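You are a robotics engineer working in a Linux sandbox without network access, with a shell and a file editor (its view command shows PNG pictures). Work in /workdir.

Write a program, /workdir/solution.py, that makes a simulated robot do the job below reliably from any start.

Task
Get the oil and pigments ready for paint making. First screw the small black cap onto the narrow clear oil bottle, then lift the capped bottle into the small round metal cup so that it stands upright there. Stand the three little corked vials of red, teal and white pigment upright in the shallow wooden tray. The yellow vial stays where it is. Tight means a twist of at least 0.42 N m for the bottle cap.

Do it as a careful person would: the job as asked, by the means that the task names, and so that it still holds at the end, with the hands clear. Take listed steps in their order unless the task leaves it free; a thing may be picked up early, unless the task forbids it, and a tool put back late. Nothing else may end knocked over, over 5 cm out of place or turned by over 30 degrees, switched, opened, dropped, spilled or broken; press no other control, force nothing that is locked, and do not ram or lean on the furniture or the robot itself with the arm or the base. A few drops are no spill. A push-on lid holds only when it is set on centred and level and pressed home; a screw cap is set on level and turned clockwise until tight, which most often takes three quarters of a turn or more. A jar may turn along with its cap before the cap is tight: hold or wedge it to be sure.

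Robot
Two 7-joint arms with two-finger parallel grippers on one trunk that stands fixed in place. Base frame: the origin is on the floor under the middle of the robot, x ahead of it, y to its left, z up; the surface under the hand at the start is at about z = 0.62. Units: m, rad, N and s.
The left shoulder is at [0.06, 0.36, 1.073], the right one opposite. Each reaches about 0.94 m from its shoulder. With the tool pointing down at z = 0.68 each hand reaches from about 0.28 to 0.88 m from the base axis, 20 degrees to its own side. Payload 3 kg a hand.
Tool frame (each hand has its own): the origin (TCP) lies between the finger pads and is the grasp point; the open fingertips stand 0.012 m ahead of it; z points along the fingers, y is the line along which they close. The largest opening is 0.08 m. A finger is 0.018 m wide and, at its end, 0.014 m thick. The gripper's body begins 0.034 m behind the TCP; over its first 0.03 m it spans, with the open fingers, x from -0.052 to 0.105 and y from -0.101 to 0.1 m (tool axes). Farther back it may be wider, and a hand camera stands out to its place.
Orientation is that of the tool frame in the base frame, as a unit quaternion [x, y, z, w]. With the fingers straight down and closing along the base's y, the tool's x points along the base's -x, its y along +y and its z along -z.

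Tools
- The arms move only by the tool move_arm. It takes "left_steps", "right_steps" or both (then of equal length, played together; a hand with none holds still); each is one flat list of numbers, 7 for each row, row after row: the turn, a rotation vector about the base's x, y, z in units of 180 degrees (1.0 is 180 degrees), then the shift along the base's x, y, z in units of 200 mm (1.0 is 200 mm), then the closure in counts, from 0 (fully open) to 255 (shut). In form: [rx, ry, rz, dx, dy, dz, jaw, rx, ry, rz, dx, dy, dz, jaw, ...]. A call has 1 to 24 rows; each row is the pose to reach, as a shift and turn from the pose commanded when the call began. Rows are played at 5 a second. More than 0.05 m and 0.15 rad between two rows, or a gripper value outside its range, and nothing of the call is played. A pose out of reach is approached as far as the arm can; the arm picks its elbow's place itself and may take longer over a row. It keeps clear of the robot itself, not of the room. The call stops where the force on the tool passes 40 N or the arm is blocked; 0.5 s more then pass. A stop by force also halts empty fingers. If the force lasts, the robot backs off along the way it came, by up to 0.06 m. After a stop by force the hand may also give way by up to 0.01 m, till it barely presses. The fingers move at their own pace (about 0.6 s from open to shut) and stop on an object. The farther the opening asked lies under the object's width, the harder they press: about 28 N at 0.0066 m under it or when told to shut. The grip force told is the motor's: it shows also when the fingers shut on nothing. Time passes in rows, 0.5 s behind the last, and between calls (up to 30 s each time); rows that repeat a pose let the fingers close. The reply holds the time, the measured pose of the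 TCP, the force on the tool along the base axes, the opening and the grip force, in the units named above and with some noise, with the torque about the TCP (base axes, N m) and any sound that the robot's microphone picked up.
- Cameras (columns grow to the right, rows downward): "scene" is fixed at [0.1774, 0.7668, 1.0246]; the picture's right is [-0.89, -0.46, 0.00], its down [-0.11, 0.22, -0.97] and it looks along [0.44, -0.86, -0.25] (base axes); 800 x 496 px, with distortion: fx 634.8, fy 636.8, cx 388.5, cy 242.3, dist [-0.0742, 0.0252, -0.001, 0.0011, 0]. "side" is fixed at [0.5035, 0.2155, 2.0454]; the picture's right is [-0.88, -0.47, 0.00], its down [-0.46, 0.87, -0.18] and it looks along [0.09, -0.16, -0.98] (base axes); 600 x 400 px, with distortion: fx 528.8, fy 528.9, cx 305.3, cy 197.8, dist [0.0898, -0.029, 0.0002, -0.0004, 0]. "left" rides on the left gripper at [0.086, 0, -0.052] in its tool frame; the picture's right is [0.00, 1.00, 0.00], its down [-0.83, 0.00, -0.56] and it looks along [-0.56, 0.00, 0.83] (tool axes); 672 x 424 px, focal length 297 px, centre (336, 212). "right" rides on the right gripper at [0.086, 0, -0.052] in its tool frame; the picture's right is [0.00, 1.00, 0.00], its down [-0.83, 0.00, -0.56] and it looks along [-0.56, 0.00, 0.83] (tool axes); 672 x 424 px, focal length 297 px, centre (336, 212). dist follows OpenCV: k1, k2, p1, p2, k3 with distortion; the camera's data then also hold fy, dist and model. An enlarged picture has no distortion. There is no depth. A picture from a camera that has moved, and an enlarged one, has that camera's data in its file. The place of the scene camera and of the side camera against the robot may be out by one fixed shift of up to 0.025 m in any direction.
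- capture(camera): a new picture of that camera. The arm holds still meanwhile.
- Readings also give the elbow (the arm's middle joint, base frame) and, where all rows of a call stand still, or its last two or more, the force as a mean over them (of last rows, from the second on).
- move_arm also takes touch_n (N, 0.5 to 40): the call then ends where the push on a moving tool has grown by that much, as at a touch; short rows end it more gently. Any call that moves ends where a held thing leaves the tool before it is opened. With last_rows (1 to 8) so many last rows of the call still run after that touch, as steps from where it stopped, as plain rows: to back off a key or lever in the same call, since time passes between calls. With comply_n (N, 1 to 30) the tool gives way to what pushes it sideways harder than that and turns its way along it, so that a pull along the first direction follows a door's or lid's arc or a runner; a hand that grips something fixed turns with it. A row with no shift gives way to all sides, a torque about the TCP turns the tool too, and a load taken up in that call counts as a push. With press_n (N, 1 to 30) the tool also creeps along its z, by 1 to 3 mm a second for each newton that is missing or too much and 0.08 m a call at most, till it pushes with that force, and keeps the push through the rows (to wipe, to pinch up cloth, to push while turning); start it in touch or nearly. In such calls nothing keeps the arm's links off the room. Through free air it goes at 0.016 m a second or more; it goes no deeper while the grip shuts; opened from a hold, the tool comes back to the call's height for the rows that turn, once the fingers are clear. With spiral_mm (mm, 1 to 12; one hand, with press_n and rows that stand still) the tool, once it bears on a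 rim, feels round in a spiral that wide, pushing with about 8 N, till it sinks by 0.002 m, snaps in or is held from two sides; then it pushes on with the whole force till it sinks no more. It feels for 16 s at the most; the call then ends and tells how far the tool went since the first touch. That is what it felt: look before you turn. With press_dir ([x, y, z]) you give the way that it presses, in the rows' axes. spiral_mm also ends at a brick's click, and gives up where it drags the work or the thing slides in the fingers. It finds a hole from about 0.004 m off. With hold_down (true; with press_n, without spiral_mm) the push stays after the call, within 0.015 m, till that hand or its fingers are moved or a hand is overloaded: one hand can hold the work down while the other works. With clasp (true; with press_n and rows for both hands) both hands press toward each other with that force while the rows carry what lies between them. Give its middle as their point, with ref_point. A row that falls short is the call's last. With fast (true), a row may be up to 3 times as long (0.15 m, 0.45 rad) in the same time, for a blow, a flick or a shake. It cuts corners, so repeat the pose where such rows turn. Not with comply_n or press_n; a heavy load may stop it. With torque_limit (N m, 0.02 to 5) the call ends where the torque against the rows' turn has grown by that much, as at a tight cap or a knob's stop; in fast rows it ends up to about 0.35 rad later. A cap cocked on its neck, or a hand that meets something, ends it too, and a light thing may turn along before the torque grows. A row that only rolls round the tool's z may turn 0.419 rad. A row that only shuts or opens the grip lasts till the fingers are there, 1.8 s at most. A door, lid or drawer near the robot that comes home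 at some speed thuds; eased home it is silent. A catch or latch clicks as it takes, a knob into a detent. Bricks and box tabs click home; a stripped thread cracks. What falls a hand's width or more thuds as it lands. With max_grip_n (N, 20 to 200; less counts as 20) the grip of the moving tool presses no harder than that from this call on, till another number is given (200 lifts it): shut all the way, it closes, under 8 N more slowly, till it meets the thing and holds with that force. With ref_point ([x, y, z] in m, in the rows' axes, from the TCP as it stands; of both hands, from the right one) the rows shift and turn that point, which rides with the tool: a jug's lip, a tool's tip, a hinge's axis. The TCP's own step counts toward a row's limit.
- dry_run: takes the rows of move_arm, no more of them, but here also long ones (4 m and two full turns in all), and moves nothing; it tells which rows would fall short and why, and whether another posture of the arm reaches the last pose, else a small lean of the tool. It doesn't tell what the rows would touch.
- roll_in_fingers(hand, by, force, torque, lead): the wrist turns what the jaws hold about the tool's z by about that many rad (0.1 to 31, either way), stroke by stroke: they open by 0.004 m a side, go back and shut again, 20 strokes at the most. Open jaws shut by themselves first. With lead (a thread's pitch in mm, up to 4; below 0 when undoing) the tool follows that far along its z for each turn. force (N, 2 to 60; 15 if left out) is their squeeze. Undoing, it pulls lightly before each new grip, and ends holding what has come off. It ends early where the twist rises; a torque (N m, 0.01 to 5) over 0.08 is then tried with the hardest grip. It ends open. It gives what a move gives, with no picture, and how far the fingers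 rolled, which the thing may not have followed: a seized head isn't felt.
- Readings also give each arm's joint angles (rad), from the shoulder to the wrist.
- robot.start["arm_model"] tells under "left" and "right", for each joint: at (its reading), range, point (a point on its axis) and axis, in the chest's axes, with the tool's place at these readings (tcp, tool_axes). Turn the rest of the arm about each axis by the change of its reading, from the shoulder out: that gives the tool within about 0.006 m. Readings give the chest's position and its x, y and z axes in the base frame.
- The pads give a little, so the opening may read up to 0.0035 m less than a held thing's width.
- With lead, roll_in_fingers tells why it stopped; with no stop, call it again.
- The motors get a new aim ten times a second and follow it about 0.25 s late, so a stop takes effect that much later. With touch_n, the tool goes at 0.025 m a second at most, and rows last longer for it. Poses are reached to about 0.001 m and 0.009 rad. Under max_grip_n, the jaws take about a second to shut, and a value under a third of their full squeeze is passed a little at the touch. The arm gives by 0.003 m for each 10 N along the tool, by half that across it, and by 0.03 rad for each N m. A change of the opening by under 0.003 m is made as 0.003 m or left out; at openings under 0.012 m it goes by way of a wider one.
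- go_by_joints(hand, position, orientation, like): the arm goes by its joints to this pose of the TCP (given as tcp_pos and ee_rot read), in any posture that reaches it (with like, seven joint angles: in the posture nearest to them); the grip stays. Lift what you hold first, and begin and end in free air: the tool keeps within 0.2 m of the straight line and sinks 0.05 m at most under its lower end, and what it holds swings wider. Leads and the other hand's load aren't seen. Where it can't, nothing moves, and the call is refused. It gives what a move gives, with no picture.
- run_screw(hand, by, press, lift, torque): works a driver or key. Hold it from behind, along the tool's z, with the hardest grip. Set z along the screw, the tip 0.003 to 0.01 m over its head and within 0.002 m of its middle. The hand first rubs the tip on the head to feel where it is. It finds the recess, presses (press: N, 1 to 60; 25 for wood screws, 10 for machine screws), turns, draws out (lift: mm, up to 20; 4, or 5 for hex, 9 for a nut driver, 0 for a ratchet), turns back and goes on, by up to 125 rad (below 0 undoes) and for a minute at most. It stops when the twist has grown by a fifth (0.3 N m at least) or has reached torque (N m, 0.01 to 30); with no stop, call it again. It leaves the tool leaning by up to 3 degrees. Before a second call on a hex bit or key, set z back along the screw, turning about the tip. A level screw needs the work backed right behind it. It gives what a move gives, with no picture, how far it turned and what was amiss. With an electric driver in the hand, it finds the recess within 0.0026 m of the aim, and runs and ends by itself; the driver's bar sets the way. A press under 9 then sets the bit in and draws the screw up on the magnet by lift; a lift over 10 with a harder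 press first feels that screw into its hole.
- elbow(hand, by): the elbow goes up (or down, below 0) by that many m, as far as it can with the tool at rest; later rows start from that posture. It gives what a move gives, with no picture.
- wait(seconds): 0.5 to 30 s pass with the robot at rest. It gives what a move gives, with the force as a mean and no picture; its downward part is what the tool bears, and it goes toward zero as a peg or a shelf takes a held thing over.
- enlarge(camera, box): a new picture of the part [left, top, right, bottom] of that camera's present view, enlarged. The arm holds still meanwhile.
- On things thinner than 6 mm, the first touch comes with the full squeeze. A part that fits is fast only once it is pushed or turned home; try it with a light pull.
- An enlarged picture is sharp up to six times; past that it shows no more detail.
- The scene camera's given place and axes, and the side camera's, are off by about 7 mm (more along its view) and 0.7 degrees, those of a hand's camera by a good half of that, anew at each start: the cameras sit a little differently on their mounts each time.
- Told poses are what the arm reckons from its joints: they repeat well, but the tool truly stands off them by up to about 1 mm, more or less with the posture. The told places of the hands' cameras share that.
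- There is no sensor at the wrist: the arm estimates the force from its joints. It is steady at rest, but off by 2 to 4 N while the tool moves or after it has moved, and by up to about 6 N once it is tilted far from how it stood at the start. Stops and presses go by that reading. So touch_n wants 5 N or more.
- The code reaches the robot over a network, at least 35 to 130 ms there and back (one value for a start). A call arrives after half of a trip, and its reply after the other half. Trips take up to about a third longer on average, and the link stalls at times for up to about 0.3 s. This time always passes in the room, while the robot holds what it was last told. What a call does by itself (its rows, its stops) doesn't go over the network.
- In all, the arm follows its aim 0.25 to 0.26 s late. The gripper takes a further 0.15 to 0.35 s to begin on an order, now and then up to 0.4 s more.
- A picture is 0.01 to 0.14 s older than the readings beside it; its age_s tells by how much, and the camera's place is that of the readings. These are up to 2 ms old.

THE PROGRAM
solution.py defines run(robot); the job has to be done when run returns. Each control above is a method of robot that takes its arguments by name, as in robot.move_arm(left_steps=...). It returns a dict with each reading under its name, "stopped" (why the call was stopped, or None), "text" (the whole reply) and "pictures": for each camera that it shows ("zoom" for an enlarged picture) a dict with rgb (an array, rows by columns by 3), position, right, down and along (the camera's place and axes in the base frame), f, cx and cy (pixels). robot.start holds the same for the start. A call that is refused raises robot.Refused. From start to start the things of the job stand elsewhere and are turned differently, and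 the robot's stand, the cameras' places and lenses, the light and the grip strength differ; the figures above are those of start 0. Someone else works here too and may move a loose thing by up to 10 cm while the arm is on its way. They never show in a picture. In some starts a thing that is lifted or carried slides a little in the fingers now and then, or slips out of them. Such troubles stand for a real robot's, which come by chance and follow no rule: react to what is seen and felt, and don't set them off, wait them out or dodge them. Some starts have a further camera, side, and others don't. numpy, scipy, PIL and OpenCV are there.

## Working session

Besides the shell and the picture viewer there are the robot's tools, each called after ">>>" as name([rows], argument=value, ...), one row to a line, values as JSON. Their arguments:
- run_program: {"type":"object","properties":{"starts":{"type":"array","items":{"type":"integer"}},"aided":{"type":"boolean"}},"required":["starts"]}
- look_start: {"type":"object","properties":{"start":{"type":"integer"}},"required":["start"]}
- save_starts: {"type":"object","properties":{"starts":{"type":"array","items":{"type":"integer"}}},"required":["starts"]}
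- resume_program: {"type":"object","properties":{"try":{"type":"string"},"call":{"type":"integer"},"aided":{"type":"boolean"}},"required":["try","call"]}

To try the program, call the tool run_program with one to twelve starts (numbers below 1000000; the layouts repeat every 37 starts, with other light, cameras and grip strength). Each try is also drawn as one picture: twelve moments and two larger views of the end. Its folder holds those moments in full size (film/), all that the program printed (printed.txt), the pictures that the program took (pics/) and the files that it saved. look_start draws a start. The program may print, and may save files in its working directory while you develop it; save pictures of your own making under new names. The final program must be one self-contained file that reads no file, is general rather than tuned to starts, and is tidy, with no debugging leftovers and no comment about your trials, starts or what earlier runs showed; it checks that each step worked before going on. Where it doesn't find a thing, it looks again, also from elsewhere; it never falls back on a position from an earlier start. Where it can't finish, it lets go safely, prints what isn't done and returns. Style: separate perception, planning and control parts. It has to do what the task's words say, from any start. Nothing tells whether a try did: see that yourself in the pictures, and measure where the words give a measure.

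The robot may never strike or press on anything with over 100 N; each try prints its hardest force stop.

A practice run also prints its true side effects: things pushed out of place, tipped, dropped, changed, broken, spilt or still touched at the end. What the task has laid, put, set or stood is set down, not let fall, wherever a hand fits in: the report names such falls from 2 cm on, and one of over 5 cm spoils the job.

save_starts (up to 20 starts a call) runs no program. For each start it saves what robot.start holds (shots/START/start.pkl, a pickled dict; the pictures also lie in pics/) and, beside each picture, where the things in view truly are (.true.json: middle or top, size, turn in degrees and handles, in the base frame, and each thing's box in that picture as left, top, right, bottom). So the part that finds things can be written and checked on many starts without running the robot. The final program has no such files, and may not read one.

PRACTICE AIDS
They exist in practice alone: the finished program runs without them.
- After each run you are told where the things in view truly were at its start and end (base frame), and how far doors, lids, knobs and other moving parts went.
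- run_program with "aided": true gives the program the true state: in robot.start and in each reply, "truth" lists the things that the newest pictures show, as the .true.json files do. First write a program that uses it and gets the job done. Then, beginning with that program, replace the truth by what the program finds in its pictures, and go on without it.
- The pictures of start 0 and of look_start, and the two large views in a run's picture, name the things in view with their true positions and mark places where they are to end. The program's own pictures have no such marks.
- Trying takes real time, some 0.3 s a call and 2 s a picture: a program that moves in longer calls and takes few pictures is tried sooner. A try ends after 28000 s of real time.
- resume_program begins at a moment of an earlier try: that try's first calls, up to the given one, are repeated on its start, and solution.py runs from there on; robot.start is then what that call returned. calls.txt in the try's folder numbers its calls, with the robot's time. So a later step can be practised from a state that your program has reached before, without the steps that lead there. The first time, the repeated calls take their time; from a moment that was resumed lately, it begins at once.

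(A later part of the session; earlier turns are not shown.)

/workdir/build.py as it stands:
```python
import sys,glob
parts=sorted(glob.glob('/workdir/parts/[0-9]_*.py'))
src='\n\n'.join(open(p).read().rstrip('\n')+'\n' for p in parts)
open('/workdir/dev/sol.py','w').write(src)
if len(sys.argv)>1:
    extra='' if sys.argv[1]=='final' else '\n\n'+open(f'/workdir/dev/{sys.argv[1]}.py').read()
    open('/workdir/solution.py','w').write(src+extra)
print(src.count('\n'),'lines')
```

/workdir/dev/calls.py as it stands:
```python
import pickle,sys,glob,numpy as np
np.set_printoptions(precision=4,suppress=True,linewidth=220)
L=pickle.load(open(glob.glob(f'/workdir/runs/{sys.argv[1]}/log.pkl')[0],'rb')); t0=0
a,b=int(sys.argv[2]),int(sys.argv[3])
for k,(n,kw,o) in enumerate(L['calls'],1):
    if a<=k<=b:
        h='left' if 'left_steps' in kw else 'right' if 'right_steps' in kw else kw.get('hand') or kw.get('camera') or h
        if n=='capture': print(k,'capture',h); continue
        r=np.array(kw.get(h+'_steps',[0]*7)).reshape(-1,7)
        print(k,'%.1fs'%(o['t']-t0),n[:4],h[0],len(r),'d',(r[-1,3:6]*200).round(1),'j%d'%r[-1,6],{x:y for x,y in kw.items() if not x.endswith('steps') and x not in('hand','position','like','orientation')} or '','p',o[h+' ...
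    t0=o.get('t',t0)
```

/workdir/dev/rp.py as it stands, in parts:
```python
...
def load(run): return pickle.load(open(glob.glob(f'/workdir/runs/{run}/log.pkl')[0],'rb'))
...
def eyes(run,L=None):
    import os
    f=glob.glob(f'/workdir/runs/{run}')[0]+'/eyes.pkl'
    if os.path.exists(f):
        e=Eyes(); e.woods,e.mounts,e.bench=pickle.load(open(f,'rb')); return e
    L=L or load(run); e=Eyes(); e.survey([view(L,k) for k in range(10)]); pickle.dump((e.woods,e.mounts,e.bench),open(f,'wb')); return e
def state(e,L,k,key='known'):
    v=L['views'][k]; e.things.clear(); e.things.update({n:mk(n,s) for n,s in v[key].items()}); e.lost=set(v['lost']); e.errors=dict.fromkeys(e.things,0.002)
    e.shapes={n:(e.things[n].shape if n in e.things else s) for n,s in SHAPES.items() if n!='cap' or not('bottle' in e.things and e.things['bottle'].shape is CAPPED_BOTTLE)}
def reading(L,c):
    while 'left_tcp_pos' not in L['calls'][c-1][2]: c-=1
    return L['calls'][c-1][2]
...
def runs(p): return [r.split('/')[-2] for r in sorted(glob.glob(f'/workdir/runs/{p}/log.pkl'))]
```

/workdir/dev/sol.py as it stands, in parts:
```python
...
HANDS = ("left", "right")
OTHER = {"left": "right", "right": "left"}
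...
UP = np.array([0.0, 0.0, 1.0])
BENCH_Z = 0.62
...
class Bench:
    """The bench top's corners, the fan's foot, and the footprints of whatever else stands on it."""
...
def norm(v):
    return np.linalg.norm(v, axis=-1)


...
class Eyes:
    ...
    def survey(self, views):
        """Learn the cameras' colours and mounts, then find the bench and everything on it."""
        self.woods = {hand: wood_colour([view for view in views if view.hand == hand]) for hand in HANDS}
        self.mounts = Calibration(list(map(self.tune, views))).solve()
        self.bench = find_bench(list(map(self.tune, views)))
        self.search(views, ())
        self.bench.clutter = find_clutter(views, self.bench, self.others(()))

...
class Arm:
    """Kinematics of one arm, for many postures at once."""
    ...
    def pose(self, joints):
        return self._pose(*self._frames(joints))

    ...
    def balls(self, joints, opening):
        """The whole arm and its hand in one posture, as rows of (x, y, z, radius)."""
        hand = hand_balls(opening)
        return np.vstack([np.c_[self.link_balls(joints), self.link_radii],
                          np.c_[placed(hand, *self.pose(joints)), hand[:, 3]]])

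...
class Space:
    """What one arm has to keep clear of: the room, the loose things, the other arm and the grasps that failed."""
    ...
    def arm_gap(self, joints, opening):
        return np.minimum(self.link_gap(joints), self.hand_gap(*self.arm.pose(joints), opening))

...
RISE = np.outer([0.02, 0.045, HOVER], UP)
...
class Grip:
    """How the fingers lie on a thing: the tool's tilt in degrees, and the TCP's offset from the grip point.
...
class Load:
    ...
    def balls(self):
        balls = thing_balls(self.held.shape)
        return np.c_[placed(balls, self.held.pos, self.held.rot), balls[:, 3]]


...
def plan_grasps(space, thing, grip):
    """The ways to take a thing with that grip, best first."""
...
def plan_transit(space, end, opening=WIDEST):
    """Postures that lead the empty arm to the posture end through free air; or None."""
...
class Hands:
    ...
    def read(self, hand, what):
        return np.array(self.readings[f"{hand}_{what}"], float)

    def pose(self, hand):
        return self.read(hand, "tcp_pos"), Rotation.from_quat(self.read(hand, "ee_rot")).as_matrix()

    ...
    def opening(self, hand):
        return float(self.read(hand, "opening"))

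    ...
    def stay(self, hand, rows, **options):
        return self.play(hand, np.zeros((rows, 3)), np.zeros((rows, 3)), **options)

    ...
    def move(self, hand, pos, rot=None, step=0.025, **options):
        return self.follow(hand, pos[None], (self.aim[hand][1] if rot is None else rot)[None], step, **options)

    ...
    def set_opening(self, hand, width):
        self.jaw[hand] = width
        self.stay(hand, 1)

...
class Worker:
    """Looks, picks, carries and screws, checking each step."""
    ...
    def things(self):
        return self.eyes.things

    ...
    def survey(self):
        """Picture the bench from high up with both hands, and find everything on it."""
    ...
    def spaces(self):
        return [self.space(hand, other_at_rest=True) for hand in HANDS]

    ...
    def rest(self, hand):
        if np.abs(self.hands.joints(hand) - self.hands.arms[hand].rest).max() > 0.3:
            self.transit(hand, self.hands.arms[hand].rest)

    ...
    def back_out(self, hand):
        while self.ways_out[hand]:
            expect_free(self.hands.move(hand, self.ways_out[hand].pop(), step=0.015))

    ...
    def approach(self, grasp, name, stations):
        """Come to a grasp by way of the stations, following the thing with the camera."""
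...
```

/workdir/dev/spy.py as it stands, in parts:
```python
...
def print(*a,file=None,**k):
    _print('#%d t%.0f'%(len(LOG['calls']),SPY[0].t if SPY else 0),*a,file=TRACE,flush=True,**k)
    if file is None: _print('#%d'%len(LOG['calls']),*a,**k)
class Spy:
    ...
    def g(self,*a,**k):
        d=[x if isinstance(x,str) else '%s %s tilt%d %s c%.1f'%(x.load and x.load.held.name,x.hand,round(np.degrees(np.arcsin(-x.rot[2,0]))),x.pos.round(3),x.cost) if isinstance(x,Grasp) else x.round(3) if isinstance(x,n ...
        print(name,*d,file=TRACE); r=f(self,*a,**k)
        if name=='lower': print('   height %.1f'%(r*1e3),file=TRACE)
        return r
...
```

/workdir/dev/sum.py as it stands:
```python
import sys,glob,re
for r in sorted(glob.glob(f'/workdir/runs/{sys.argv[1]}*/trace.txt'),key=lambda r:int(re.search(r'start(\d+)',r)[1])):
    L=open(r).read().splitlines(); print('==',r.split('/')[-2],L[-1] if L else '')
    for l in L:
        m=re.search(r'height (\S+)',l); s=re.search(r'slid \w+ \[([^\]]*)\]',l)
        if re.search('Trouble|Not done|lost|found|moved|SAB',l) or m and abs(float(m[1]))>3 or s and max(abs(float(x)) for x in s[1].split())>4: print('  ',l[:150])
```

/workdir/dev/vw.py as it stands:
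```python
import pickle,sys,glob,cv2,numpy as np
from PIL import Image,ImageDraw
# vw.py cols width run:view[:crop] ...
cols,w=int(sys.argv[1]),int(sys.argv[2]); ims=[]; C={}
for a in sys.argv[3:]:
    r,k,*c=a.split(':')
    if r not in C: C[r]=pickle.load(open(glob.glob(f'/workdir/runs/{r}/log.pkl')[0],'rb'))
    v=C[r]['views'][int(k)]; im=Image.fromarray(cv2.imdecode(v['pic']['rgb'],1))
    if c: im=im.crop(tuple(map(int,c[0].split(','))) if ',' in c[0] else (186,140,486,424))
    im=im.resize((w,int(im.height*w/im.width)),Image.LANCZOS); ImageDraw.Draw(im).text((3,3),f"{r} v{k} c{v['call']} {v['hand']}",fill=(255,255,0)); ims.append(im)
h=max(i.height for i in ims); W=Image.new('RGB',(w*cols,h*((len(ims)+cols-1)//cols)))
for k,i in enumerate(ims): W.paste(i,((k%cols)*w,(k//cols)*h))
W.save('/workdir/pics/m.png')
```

View /workdir/runs/023_start104/film.png

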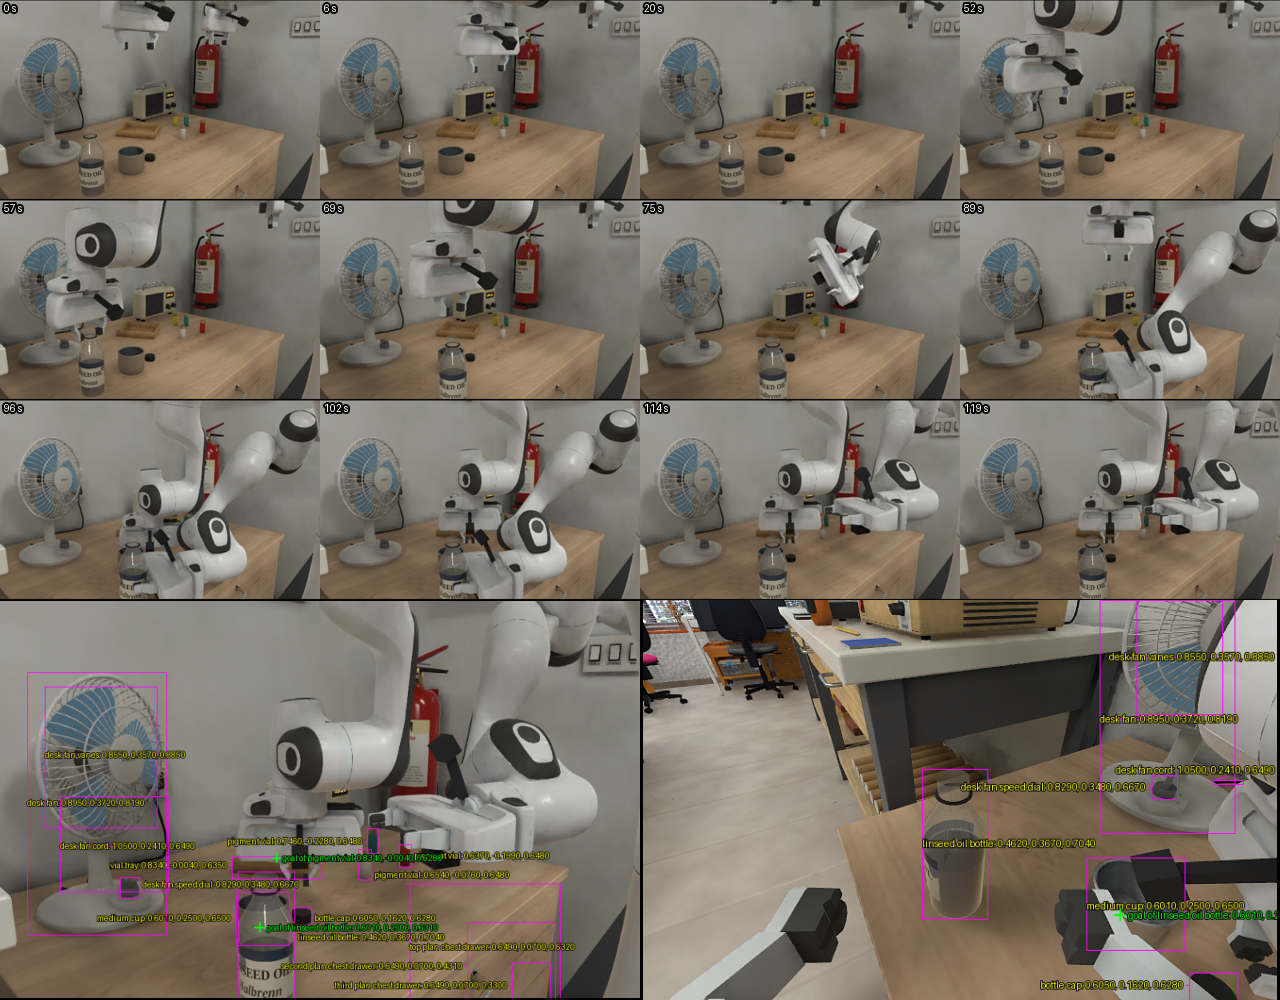

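```bash
cd /workdir && export OMP_NUM_THREADS=1 OPENBLAS_NUM_THREADS=1 && cat > dev/q3.py <<'E'
from rp import *
run='023_start104'; L=load(run); e=eyes(run,L); state(e,L,18)
arms={h:Arm(L['start'],h) for h in HANDS}
for c in (54,55):
  r=reading(L,c); q={h:np.array(r[h+'_joint angles']) for h in HANDS}
  for h in HANDS:
    ob=arms[OTHER[h]].balls(q[OTHER[h]],r[OTHER[h]+'_opening'])
    sp=Space(arms[h],q[h],e.bench,list(e.things.values()),ob); only=Space(arms[h],q[h],Bench(np.array([-9,-9]),np.array([9,9])),[],ob)
    way=plan_transit(sp,arms[h].rest,r[h+'_opening']); a=q[h]; print(c,h,q[h])
    for b in way or ():
        J=np.linspace(a,b,11); P=arms[h].pose(J)[0]
        d=[(norm(arms[h].balls(j,0.08)[:,None,:3]-ob[:,:3])-arms[h].balls(j,0.08)[:,None,3]-ob[:,3]).min() for j in J]
        print('  ',b,P[-1],'gap',(sp.arm_gap(J,0.07)*1e3).round(),'other',(np.array(d)*1e3).round(),'dq',np.abs(b-a).round(1),'sink',(min(P[0,2],P[-1,2])-P[:,2].min()).round(3)); a=b
print(L['calls'][54][1],L['calls'][54][2]['text'])
E
cd dev && python3 q3.py
```

```text
54 left [ 0.333  0.813  0.01   1.974 -0.024  0.358 -0.426]
   [ 0.321  0.139  0.025  2.256 -0.007  0.75  -0.438] [0.563 0.179 0.941] gap [21. 25. 30. 34. 39. 47. 57. 70. 83. 88. 92.] other [26. 25. 30. 34. 39. 47. 57. 70. 81. 88. 92.] dq [0.  0.7 0.  0.3 0.  0.4 0. ] sink 0.0
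   [ 0.055 -0.595 -0.     2.619 -0.     1.117 -0.445] [0.42 0.34 1.08] gap [ 92. 111. 125. 136. 141. 143. 143. 143. 143. 142. 141.] other [ 92. 111. 122. 133. 141. 143. 148. 155. 163. 171. 179.] dq [0.3 0.7 0.  0.4 0.  0.4 0. ] sink 0.0
54 right [ 0.326  1.337  0.834  1.595  2.766  0.911 -0.632]
   [ 0.01   1.219  0.967  2.074  2.766  1.044 -0.779] [0.385 0.229 0.829] gap [26. 30. 37. 36. 34. 33. 33. 34. 36. 40. 45.] other [26. 30. 37. 36. 34. 33. 33. 34. 36. 40. 45.] dq [0.3 0.1 0.1 0.5 0.  0.1 0.1] sink 0.0
   [ 0.056 -0.595  0.     2.619 -0.     1.118 -0.444] [ 0.42 -0.34  1.08] gap [ 45.  22.  27.  46.  78. 122. 139. 132. 130. 133. 124.] other [ 45.  22.  25.  43.  76. 121. 176. 225. 279. 316. 348.] dq [0.  1.8 1.  0.5 2.8 0.1 0.3] sink 0.0
55 left [ 0.333  0.813  0.01   1.974 -0.024  0.358 -0.426]
   [ 0.321  0.139  0.025  2.256 -0.007  0.75  -0.438] [0.563 0.179 0.941] gap [ 21.  37.  59.  58.  59.  61.  65.  73.  83.  96. 111.] other [ 45.  62.  75.  76.  76.  79.  86.  95. 100. 104. 111.] dq [0.  0.7 0.  0.3 0.  0.4 0. ] sink 0.0
   [ 0.055 -0.595 -0.     2.619 -0.     1.117 -0.445] [0.42 0.34 1.08] gap [111. 121. 132. 135. 138. 141. 143. 143. 143. 142. 141.] other [111. 124. 132. 134. 135. 138. 143. 149. 156. 164. 171.] dq [0.3 0.7 0.  0.4 0.  0.4 0. ] sink 0.0
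55 right [ 0.024  1.197  0.956  2.077  2.777  1.052 -0.759]
   [-0.113  0.252  0.546  2.542  1.388  1.123 -0.646] [ 0.362 -0.039  0.892] gap [ 45.  33.  31.  36.  45.  60.  79. 102. 128. 147. 157.] other [ 45.  33.  30.  32.  41.  57.  77. 100. 126. 155. 186.] dq [0.1 0.9 0.4 0.5 1.4 0.1 0.1] sink 0.0
   [ 0.056 -0.595  0.     2.619 -0.     1.118 -0.444] [ 0.42 -0.34  1.08] gap [157. 151. 143. 136. 131. 128. 127. 127. 130. 131. 124.] other [186. 205. 226. 247. 263. 281. 302. 310. 320. 333. 348.] dq [0.2 0.8 0.5 0.1 1.4 0.  0.2] sink 0.0
{'hand': 'right', 'position': [0.38485488676796586, 0.22860142322971722, 0.8285861811133659], 'like': [0.010027245457520774, 1.2190202632571867, 0.9673856460917634, 2.073610777269099, 2.766, 1.044226215782855, -0.7786793309857599], 'orientation': [0.6231969942912352, 0.3604455309138583, 0.6004884594498545, -0.34802030920355403]} t: 107.9
left_tcp_pos: [0.6099, 0.1614, 0.6918]
left_ee_rot: [0.384, 0.923, 0.0, -0.001]
left_force: [-0.8, 0.2, -0.2]
left_ft_torque: [-0.09, -0.15, 0.1]
left_opening: 0.0119
left_gripper_force: 0.1
left_joint angles: [0.333, 0.813, 0.01, 1.974, -0.024, 0.358, -0.426]
left_elbow: [0.33, 0.2651, 1.2298]
right_tcp_pos: [0.3844, 0.2286, 0.8293]
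right_ee_rot: [0.623, 0.36, 0.6, -0.348]
right_force: [-0.3, -0.8, -1.7]
right_ft_torque: [-0.04, -0.37, 0.03]
right_opening: 0.0751
right_gripper_force: 0.1
right_joint angles: [0.024, 1.197, 0.956, 2.077, 2.777, 1.052, -0.759]
right_elbow: [0.37, -0.2851, 1.1438]
chest position: [-0.0002, -0.0002, 1.073]
chest axes: [[1.0, -0.0001, 0.0001], [0.0001, 1.0, 0.0001], [-0.0001, -0.0001, 1.0]]
```

```bash
cd /workdir && export OMP_NUM_THREADS=1 OPENBLAS_NUM_THREADS=1 && python3 dev/vw.py 4 450 023_start101:38 023_start101:39 023_start101:43 023_start101:44 023_start103:34 023_start103:35 023_start110:25 023_start110:26 023_start105:12 023_start105:13 023_start105:14 023_start105:17; sed -n 1,14p runs/023_start105/trace.txt; grep -B8 -A3 "lost cup" runs/023_start110/trace.txt;  grep -B8 -A8 "lost red" runs/023_start101/trace.txt; grep -B6 -A3 "white is not" runs/023_start103/trace.txt
```

```text
#17 t23 pick bottle left tilt30 [0.686 0.454 0.781] c1.0
#26 t66 set_down left [0.522 0.277 0.62 ]
#27 t67    height 16.9
#30 t70   v14 lost bottle
#30 t70   v14 bottle found [0.544 0.287 0.704] [0. 0. 1.]
#30 t70 pick bottle left tilt0 [0.544 0.287 0.781] c0.0
#39 t96   v17 slid bottle [-4.5 -0.1 15.6] tilt 2
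#39 t96 set_down left [0.522 0.277 0.62 ]
#42 t100    height 2.4
#45 t102   v18 bottle moved 9.2 [0.532 0.277 0.704] [ 0. -0.  1.]
#45 t102 hold_bottle None left tilt-88 [0.53  0.28  0.688] c0.0
#53 t118 pick cap right tilt0 [0.61  0.16  0.634] c0.4
#70 t143    height -0.1
#70 t143 screw_cap right
#17 t20 pick bottle left tilt0 [0.63  0.438 0.781] c0.1
#26 t62 set_down left [0.522 0.287 0.62 ]
#28 t66    height 0.2
#31 t69 hold_bottle None left tilt-88 [0.518 0.289 0.688] c0.0
#41 t85 pick cap right tilt0 [0.61  0.11  0.634] c0.1
#57 t108    height -0.2
#57 t108 screw_cap right
#80 t156 pick bottle right tilt45 [0.522 0.287 0.784] c1.8
#90 t172   v26 lost cup
#90 t172 Trouble: the cup is not to be seen where it was
#90 t172 put_aside right
#94 t176 set_down right [0.792 0.077 0.62 ]
#93 t172    height 0.0
#96 t175 pick teal left tilt-38 [ 0.727 -0.008  0.66 ] c2.4
#106 t197 set_down left [0.824 0.021 0.625]
#109 t203    height -0.5
#112 t206 pick red left tilt-38 [ 0.52  -0.068  0.66 ] c2.1
#123 t228 set_down left [0.801 0.08  0.625]
#126 t234    height 0.1
#132 t245 pick white right tilt38 [ 0.742 -0.246  0.66 ] c2.1
#142 t260   v39 lost red
#146 t263 set_down right [ 0.792 -0.004  0.625]
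#148 t269    height 1.2
#151 t272   v43 red found [0.802 0.083 0.654] [0. 0. 1.]
#152 t272 Trouble: the white is not to be seen where it was
#154 t277 overview
#158 t281   v47 white found [ 0.794 -0.007  0.654] [0. 0. 1.]
#158 t281 overview
#164 t288 END views 51 sim 288 real 1090
#92 t194 pick bottle right tilt15 [0.581 0.226 0.784] c0.5
#103 t209 set_down right [0.749 0.11  0.628]
#105 t215    height 0.0
#108 t218 pick white right tilt-28 [ 0.612 -0.064  0.658] c1.1
#119 t239 set_down right [ 0.832 -0.06   0.625]
#121 t244    height 0.2
#125 t247 Trouble: the white is not to be seen where it was
#127 t252 overview
#128 t252   v37 white found [ 0.832 -0.062  0.654] [0. 0. 1.]
#129 t252 pick teal right tilt15 [0.551 0.057 0.655] c0.5
```

View /workdir/pics/m.png

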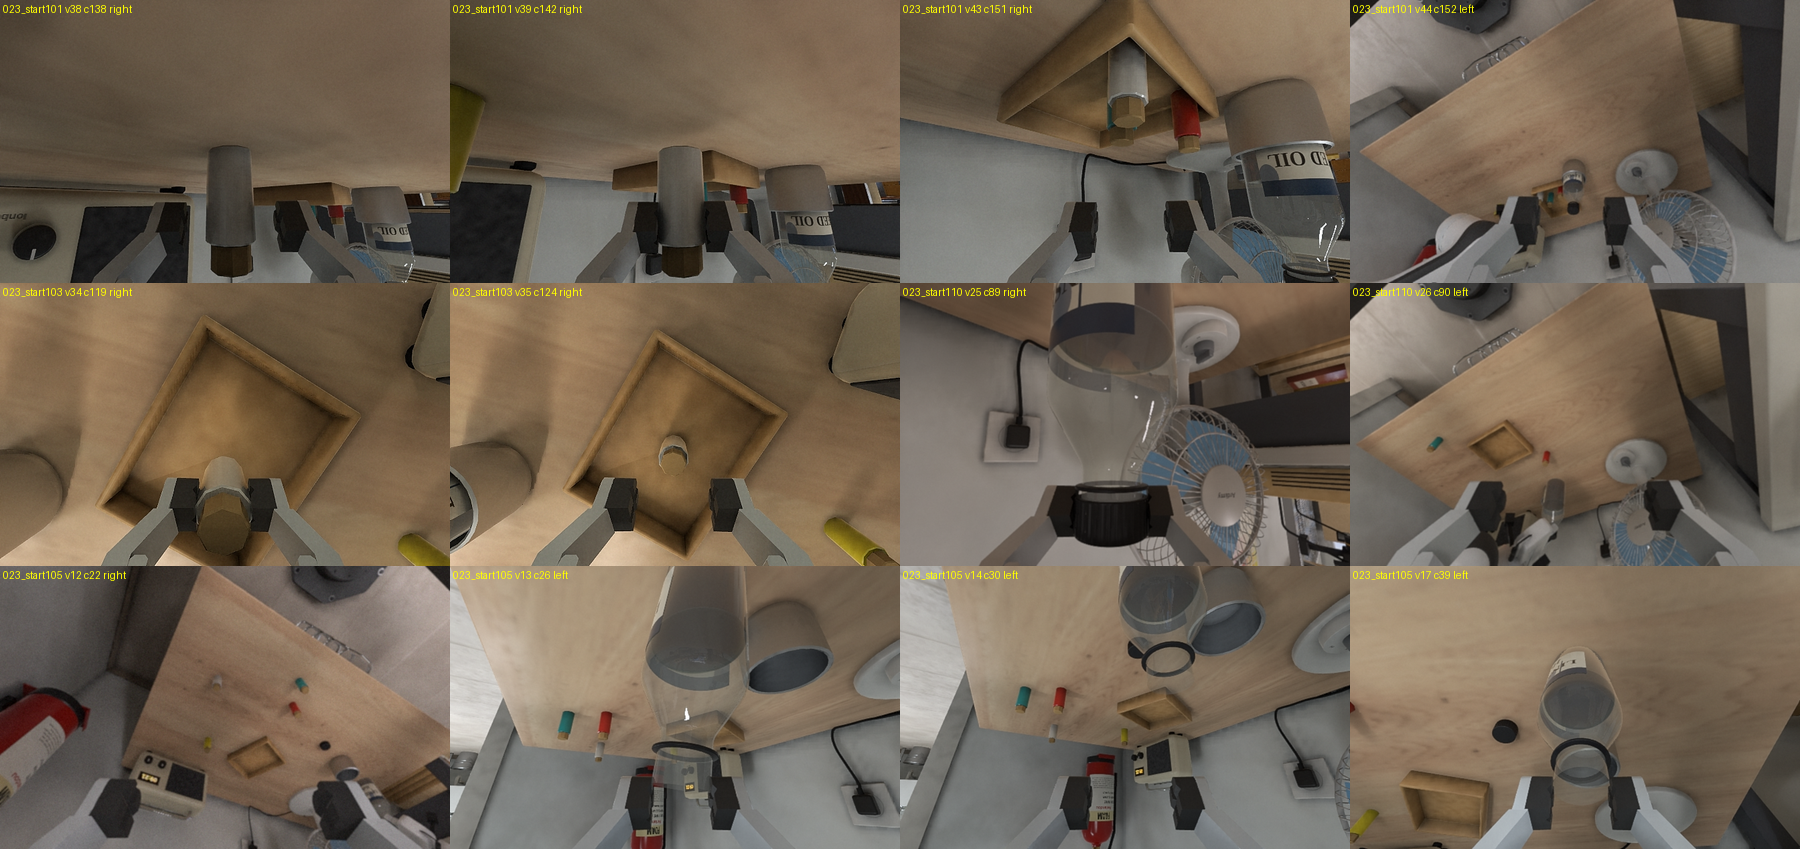

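```bash
cd /workdir && export OMP_NUM_THREADS=1 OPENBLAS_NUM_THREADS=1; python3 dev/calls.py 023_start105 23 44 | cut -c1-200;  python3 dev/calls.py 023_start103 22 27 | cut -c1-220
```

```text
23 2.3s move l 1 d [0. 0. 0.] j255  p [0.686, 0.4534, 0.7808] F [2.3, -1.3, -1.3] T [0.06, 0.19, -0.08] op 0.0275 
24 1.4s move l 2 d [ 0.  0. 16.] j255  p [0.6856, 0.4529, 0.7963] F [1.8, -0.9, -4.1] T [-0.09, 0.19, -0.04] op 0.0275 
25 3.2s move l 13 d [-163.6 -176.2    0. ] j255  p [0.5222, 0.2772, 0.7979] F [3.8, -0.9, 2.9] T [0.27, 0.16, -0.03] op 0.0273 
26 capture left
27 1.2s move l 2 d [-0.  0. -6.] j255 {'touch_n': 7} p [0.5222, 0.2767, 0.7979] F [1.8, -0.1, -0.7] T [-0.11, 0.17, -0.01] op 0.0273 stopped in row 2 (left hand): the force on the tool changed by as m
28 1.3s move l 1 d [0. 0. 0.] j129  p [0.5223, 0.2769, 0.7979] F [2.0, -0.4, -1.5] T [-0.07, 0.28, 0.01] op 0.0394 
29 1.4s move l 4 d [-0.2  0.3 58.1] j129  p [0.5221, 0.2771, 0.8558] F [2.4, 0.3, -2.1] T [-0.3, 0.49, -0.11] op 0.0393 
30 capture left
31 15.8s go_b l 1 d [0 0 0] j0  p [0.4621, 0.3386, 0.9016] F [2.1, -2.4, -1.3] T [0.1, 0.28, 0.05] op 0.0393 
32 2.3s go_b l 1 d [0 0 0] j0  p [0.5443, 0.287, 0.8563] F [1.1, -3.2, 0.6] T [0.23, 0.39, 0.04] op 0.0393 
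33 capture left
34 3.8s move l 13 d [  0.  -0. -75.] j102 {'touch_n': 10} p [0.5441, 0.2868, 0.7804] F [3.2, -1.4, 0.0] T [0.2, 0.48, -0.08] op 0.0483 
35 capture left
36 1.8s move l 1 d [0. 0. 0.] j255  p [0.544, 0.2869, 0.7805] F [3.4, -1.2, 0.0] T [0.2, 0.48, -0.08] op 0.0281 
37 1.5s move l 2 d [ 0.  0. 16.] j255  p [0.5441, 0.2871, 0.7984] F [1.8, -0.5, 0.8] T [-0.01, 0.2, 0.03] op 0.0274 
38 1.0s move l 2 d [-21.9 -10.3   0. ] j255  p [0.5229, 0.2779, 0.7995] F [3.4, -0.3, -0.4] T [0.36, 0.34, 0.01] op 0.0274 
39 capture left
40 1.0s move l 1 d [ 1.6 -0.1  0. ] j255  p [0.5244, 0.277, 0.7993] F [3.3, 1.6, 1.6] T [0.15, 0.31, 0.01] op 0.0274 
41 0.9s move l 1 d [-0.5 -0.1 -1.6] j255  p [0.5246, 0.2769, 0.7993] F [3.6, 1.9, 6.3] T [0.16, 0.34, -0.07] op 0.0274 
42 1.3s move l 13 d [  0.5   0.1 -18.7] j255 {'touch_n': 5} p [0.5239, 0.2765, 0.7991] F [2.8, -2.6, 0.4] T [0.0, 0.34, 0.08] op 0.0274 stopped in row 4 (left hand): the force on the tool changed by a
43 1.1s move l 1 d [0. 0. 0.] j129  p [0.5228, 0.2766, 0.7991] F [1.5, -1.9, 0.0] T [0.06, 0.15, -0.04] op 0.0394 
44 1.6s move l 5 d [-0.3  0.4 72.6] j129  p [0.5227, 0.2774, 0.8719] F [2.4, -2.6, -1.8] T [0.2, 0.25, -0.02] op 0.0394 
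22 capture right
23 1.4s move l 1 d [0. 0. 0.] j255  p [0.6759, 0.282, 0.7809] F [2.1, 0.7, 0.8] T [0.07, 0.2, -0.11] op 0.0275 
24 1.3s move l 2 d [ 0.  0. 16.] j255  p [0.6761, 0.2817, 0.7963] F [1.4, 1.5, -4.7] T [-0.04, 0.01, -0.19] op 0.0275 
25 1.8s move l 6 d [-94.1 -54.7   0. ] j255  p [0.5824, 0.2282, 0.7975] F [3.4, 0.8, -0.7] T [0.02, 0.14, -0.08] op 0.0 stopped in row 6 (left hand): the held thing left the tool; the commanded p
26 1.1s move l 3 d [0. 0. 0.] j255  p [0.5824, 0.2281, 0.7975] F [2.2, 1.5, -0.8] T [-0.02, 0.04, -0.13] op 0.0 
27 1.0s move l 1 d [0. 0. 0.] j216  p [0.5824, 0.228, 0.7975] F [2.2, 1.5, -0.7] T [-0.02, 0.02, -0.12] op 0.012 
```

```bash
cd /workdir && export OMP_NUM_THREADS=1 OPENBLAS_NUM_THREADS=1
cat > dev/q4.py <<'E'
from rp import *
for run in runs('02[0-3]*'):
    L=load(run); C=L['calls']
    for i,(n,kw,o) in enumerate(C):
        if kw.get('spiral_mm') or (kw.get('press_n')==6 and not any(c[1].get('spiral_mm') for c in C[i-4:i])):
            h='left' if 'left_steps' in kw else 'right'; g=OTHER[h]
            j=i
            while C[j][1].get('touch_n')!=7: j-=1
            r0=reading(L,j); a=np.array(r0[h+'_tcp_pos']); b=np.array(o[h+'_tcp_pos']); R=Rotation.from_quat(r0[h+'_ee_rot']).as_matrix(); Rg=Rotation.from_quat(o[g+'_ee_rot']).as_matrix()
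            dg=np.array(o[g+'_tcp_pos'])-r0[g+'_tcp_pos']
            print(run,h,'spiral' if kw.get('spiral_mm') else '      ','base',((b-a)*1e3)[:2].round(1),'tool',((b-a)@R*1e3)[:2].round(1),'holder',((b-a)*(1,1,0)@Rg*1e3)[1:].round(1),'holder moved',(dg*1e3).round(1), 'hover-holder',((a-r0[g+'_tcp_pos'])*(1,1,0)@Rg*1e3)[1:].round(1),'end',((b-o[g+'_tcp_pos'])*(1,1,0)@Rg*1e3)[1:].round(1))
E
cd dev && python3 q4.py
```

```text
020_start14 right spiral base [ 0.8 -0.6] tool [0.6 0.7] holder [-0.1  1. ] holder moved [ 0.2 -0.3 -0.2] hover-holder [2.5 2.8] end [2.3 3.5]
020_start15 right        base [-0.2 -0.6] tool [0.5 0.1] holder [0.5 0.3] holder moved [0.1 0.2 0. ] hover-holder [-0.7  4.5] end [0.1 4.9]
020_start16 right spiral base [ 2.3 -1.6] tool [2.4 1.5] holder [-0.3  2.8] holder moved [ 0.1 -0.2 -0.3] hover-holder [-0.5  6.6] end [-0.9  9.2]
021_start14 right        base [0.9 0.9] tool [ 0.8 -0.9] holder [-1.3  0.1] holder moved [-0.2 -0.3  0. ] hover-holder [1.5 2.9] end [-0.1  2.9]
021_start17 right        base [0.6 0.6] tool [ 0.4 -0.6] holder [-0.8 -0.1] holder moved [ 0.2  0.1 -0.1] hover-holder [-0.1  4.2] end [-0.8  4. ]
021_start18 left        base [ 0.  -0.9] tool [-0.9 -0.4] holder [ 0.3 -0.8] holder moved [ 0.1 -0.1  0. ] hover-holder [0.2 4.7] end [0.4 4. ]
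021_start21 left        base [0.  0.7] tool [0.5 0.4] holder [-0.2  0.7] holder moved [-0.3  0.   0. ] hover-holder [-0.   3.3] end [0. 4.]
021_start23 right        base [0.  0.6] tool [-0.6  0.1] holder [-0.3 -0.5] holder moved [0.  0.2 0. ] hover-holder [0.2 3.2] end [0.  2.9]
021_start24 left        base [ 0.  -0.4] tool [-0.5 -0.1] holder [ 0.2 -0.3] holder moved [-0.1  0.1  0. ] hover-holder [0.  6.1] end [0.4 5.8]
021_start25 left        base [ 0.5 -0.3] tool [-0.4  0.3] holder [ 0.6 -0. ] holder moved [ 0.1 -0.1 -0.2] hover-holder [0.9 4.7] end [1.3 4.7]
021_start35 right        base [0.8 1.6] tool [ 0.3 -1.7] holder [-1.6 -0.7] holder moved [-0.1  0.  -0.1] hover-holder [1.5 4.6] end [-0.2  4. ]
021_start35 right        base [-1.8  0.8] tool [-2.1 -0.5] holder [ 0.9 -1.8] holder moved [0.1 0.  0. ] hover-holder [-0.9  6.7] end [0.1 4.9]
021_start4 right spiral base [-0.4  2.1] tool [-0.3 -2.1] holder [-1.3 -1.7] holder moved [ 0.   0.4 -0.2] hover-holder [0.8 3.4] end [-0.3  2. ]
022_start100 right        base [-0.3  0.2] tool [-0.2  0.2] holder [ 0.  -0.4] holder moved [ 0.   0.2 -0.3] hover-holder [-0.3  6.4] end [-0.1  6.2]
023_start101 right        base [1.2 0.3] tool [ 0.6 -1.2] holder [-1.1  0.5] holder moved [-0.1 -0.2  0. ] hover-holder [0.5 2.8] end [-0.8  3.3]
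023_start102 right spiral base [-0.7 -0.2] tool [0.1 0.8] holder [ 0.7 -0.3] holder moved [-0.2  0.  -0.2] hover-holder [-0.5  4.5] end [-0.   4.3]
023_start103 right spiral base [ 0.  -0.6] tool [0.1 0.5] holder [0.3 0.5] holder moved [-0.2 -0.4  0. ] hover-holder [0.3 5.4] end [0.2 5.6]
023_start105 right        base [-0.4 -0.2] tool [-0.3  0.1] holder [ 0.4 -0. ] holder moved [0.4 0.3 0.1] hover-holder [-0.3  5.5] end [0.7 5.5]
023_start106 right        base [1.  0.5] tool [ 0.9 -0.6] holder [-1.1  0.3] holder moved [0.4 0.2 0. ] hover-holder [0.2 4.3] end [-0.5  4.4]
023_start107 right        base [-0.2  0.8] tool [-0.9  0. ] holder [-0.4 -0.7] holder moved [ 0.2 -0.2  0. ] hover-holder [1.3 5.9] end [1.  4.9]
023_start108 right spiral base [ 2.1 -2.3] tool [2.6 1.5] holder [-0.1  3.1] holder moved [ 0.2 -0.4 -0.2] hover-holder [-2.1  6.3] end [-2.3  9. ]
023_start109 right spiral base [0.2 0.6] tool [ 0.1 -0.6] holder [-0.5 -0.3] holder moved [0.7 0.7 0. ] hover-holder [-0.4  4.8] end [0.  4.5]
023_start110 right        base [0.1 0.2] tool [ 0.  -0.3] holder [-0.2 -0.1] holder moved [0.2 0.3 0.1] hover-holder [0.2 5. ] end [0.3 4.9]
023_start111 right spiral base [-1.8 -0.6] tool [-1.8  0.6] holder [ 1.6 -1. ] holder moved [-0.3  0.2 -0.2] hover-holder [-3.3  8.2] end [-1.7  7.5]
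023_start112 left        base [-0.2 -0.6] tool [-0.5 -0.6] holder [-0.2 -0.6] holder moved [0.3 0.  0. ] hover-holder [0.7 3.8] end [0.2 3.2]
```

```bash
cd /workdir && export OMP_NUM_THREADS=1 OPENBLAS_NUM_THREADS=1 && cat > dev/exp1.py <<'E'
exec(open('/workdir/dev/spy.py').read())
def _run(robot):
    w=Worker(robot); w.survey(); b=w.things['bottle']; H=w.hands
    for tilt in (0,30):
        gs=[g for sp in w.spaces() for g in plan_grasps(sp,b,Grip(tilt))]; g=min(gs,key=lambda g:g.cost); h=g.hand; w.rest(OTHER[h])
        w.approach(g,'bottle',(RISE[-1],np.zeros(3))); p0=H.aim[h][0].copy()
        for dz in (0,-3,-6,-9,-12,-15,-18):
            s=H.move(h,p0+dz*1e-3*UP,None,0.004,touch_n=8); H.set_opening(h,0.0); H.stay(h,2)
            print(tilt,dz,'z %.4f'%(H.pose(h)[0][2]-BENCH_Z),'op',H.opening(h),'F',H.read(h,'force'),s); H.set_opening(h,0.05)
        w.back_out(h)
E
python3 build.py exp1
```

```text
1992 lines
```

>>> run_program(starts=[100], aided=true)

```text
start 100: the program ran to its end; ended at 127 s after 86 calls; force stops 1, the hardest at 40 N; side effects: none; picture: runs/024_start100/film.png
truly, at the start (base frame, m): linseed oil bottle middle [0.528, 0.222, 0.704], turned 38.0 degrees; medium cup middle [0.873, 0.036, 0.65], turned 144.0 degrees; pigment vial middle [0.57, -0.166, 0.648], turned 125.0 degrees; vial tray middle [0.818, -0.112, 0.635], turned -174.0 degrees; pigment vial middle [0.527, -0.117, 0.648], turned 88.0 degrees; pigment vial middle [0.61, -0.502, 0.648], turned 40.0 degrees; desk fan vanes middle [0.855, 0.257, 0.885], turned to 0.0 degrees (shut 0.0, open 180.0); bottle cap middle [0.61, 0.06, 0.628], turned 0.0 degrees; desk fan speed dial middle [0.829, 0.248, 0.667], turned to 0.0 degrees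 (shut 0.0, open 120.0); desk fan middle [0.895, 0.272, 0.819], turned -70.0 degrees
truly, at the end (base frame, m): linseed oil bottle middle [0.539, 0.232, 0.704], turned 23.0 degrees; medium cup middle [0.873, 0.036, 0.65], turned 144.0 degrees; pigment vial middle [0.57, -0.166, 0.648], turned 125.0 degrees; vial tray middle [0.818, -0.112, 0.635], turned -174.0 degrees; pigment vial middle [0.527, -0.117, 0.648], turned 88.0 degrees; pigment vial middle [0.61, -0.502, 0.648], turned 40.0 degrees; bottle cap middle [0.61, 0.06, 0.628], turned 0.0 degrees; desk fan vanes middle [0.855, 0.257, 0.885], turned to 0.0 degrees (shut 0.0, open 180.0); desk fan speed dial middle [0.829, 0.248, 0.667], turned to 0.0 degrees (shut 0.0, open 120.0); blue paint swatch middle [0.493, 0.61, 0.852], turned -90.0 degrees; desk fan middle [0.895, 0.272, 0.819], turned -70.0 degrees; light box dimmer dial middle [0.566, 0.67, 0.895], turned to 0.0 degrees (shut 0.0, open 120.0); top plan chest drawer middle [0.649, -0.03, 0.532], slid to 0.0 (shut 0.0, open 0.613)
truly, parts that move: desk fan vanes turns from 0 (shut) to 180 (open) degrees: 0 at the start, 0 to 0 on the way, 0 at the end; desk fan speed dial turns from 0 (shut) to 120 (open) degrees: 0 at the start, 0 to 0 on the way, 0 at the end; top plan chest drawer slides from 0 (shut) to 613 (open) mm: 0 at the start, 0 to 0 on the way, 0 at the end; second plan chest drawer slides from 0 (shut) to 613 (open) mm: 0 at the start, 0 to 0 on the way, 0 at the end; light box dimmer dial turns from 0 (shut) to 120 (open) degrees: 0 at the start, 0 to 0 on the way, 0 at the end
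#24 0 0 z 0.1613 op 0.0281 F [ 0.2  1.6 -0.1] None
#28 0 -3 z 0.1581 op 0.0284 F [ 0.4  1.1 -0.7] None
#32 0 -6 z 0.1551 op 0.0288 F [ 1.   0.8 -1.2] None
#36 0 -9 z 0.1523 op 0.0292 F [ 0.5  0.3 -1.7] None
#40 0 -12 z 0.1527 op 0.0292 F [ 0.2 -2.2  5.9] None
#44 0 -15 z 0.1512 op 0.0299 F [ 1.6 -1.5  9.5] None
#48 0 -18 z 0.1472 op 0.0342 F [-0.8  2.4  7.5] None
#60 30 0 z 0.1611 op 0.0281 F [-0.4 -3.3  0.8] None
#64 30 -3 z 0.1583 op 0.0284 F [ 0.  -1.8  1.5] None
#68 30 -6 z 0.1551 op 0.0292 F [-3.1 -2.1  0.6] None
#72 30 -9 z 0.1557 op 0.0288 F [-1.4 -1.1  6.4] None
#76 30 -12 z 0.1537 op 0.0292 F [-2.1 -3.1  6.3] None
#80 30 -15 z 0.1524 op 0.0292 F [-3.7 -1.8  1. ] None
#84 30 -18 z 0.1425 op 0.0 F [-2.1 -1.   0.4] None
#86 END views 15 sim 127 real 355
```

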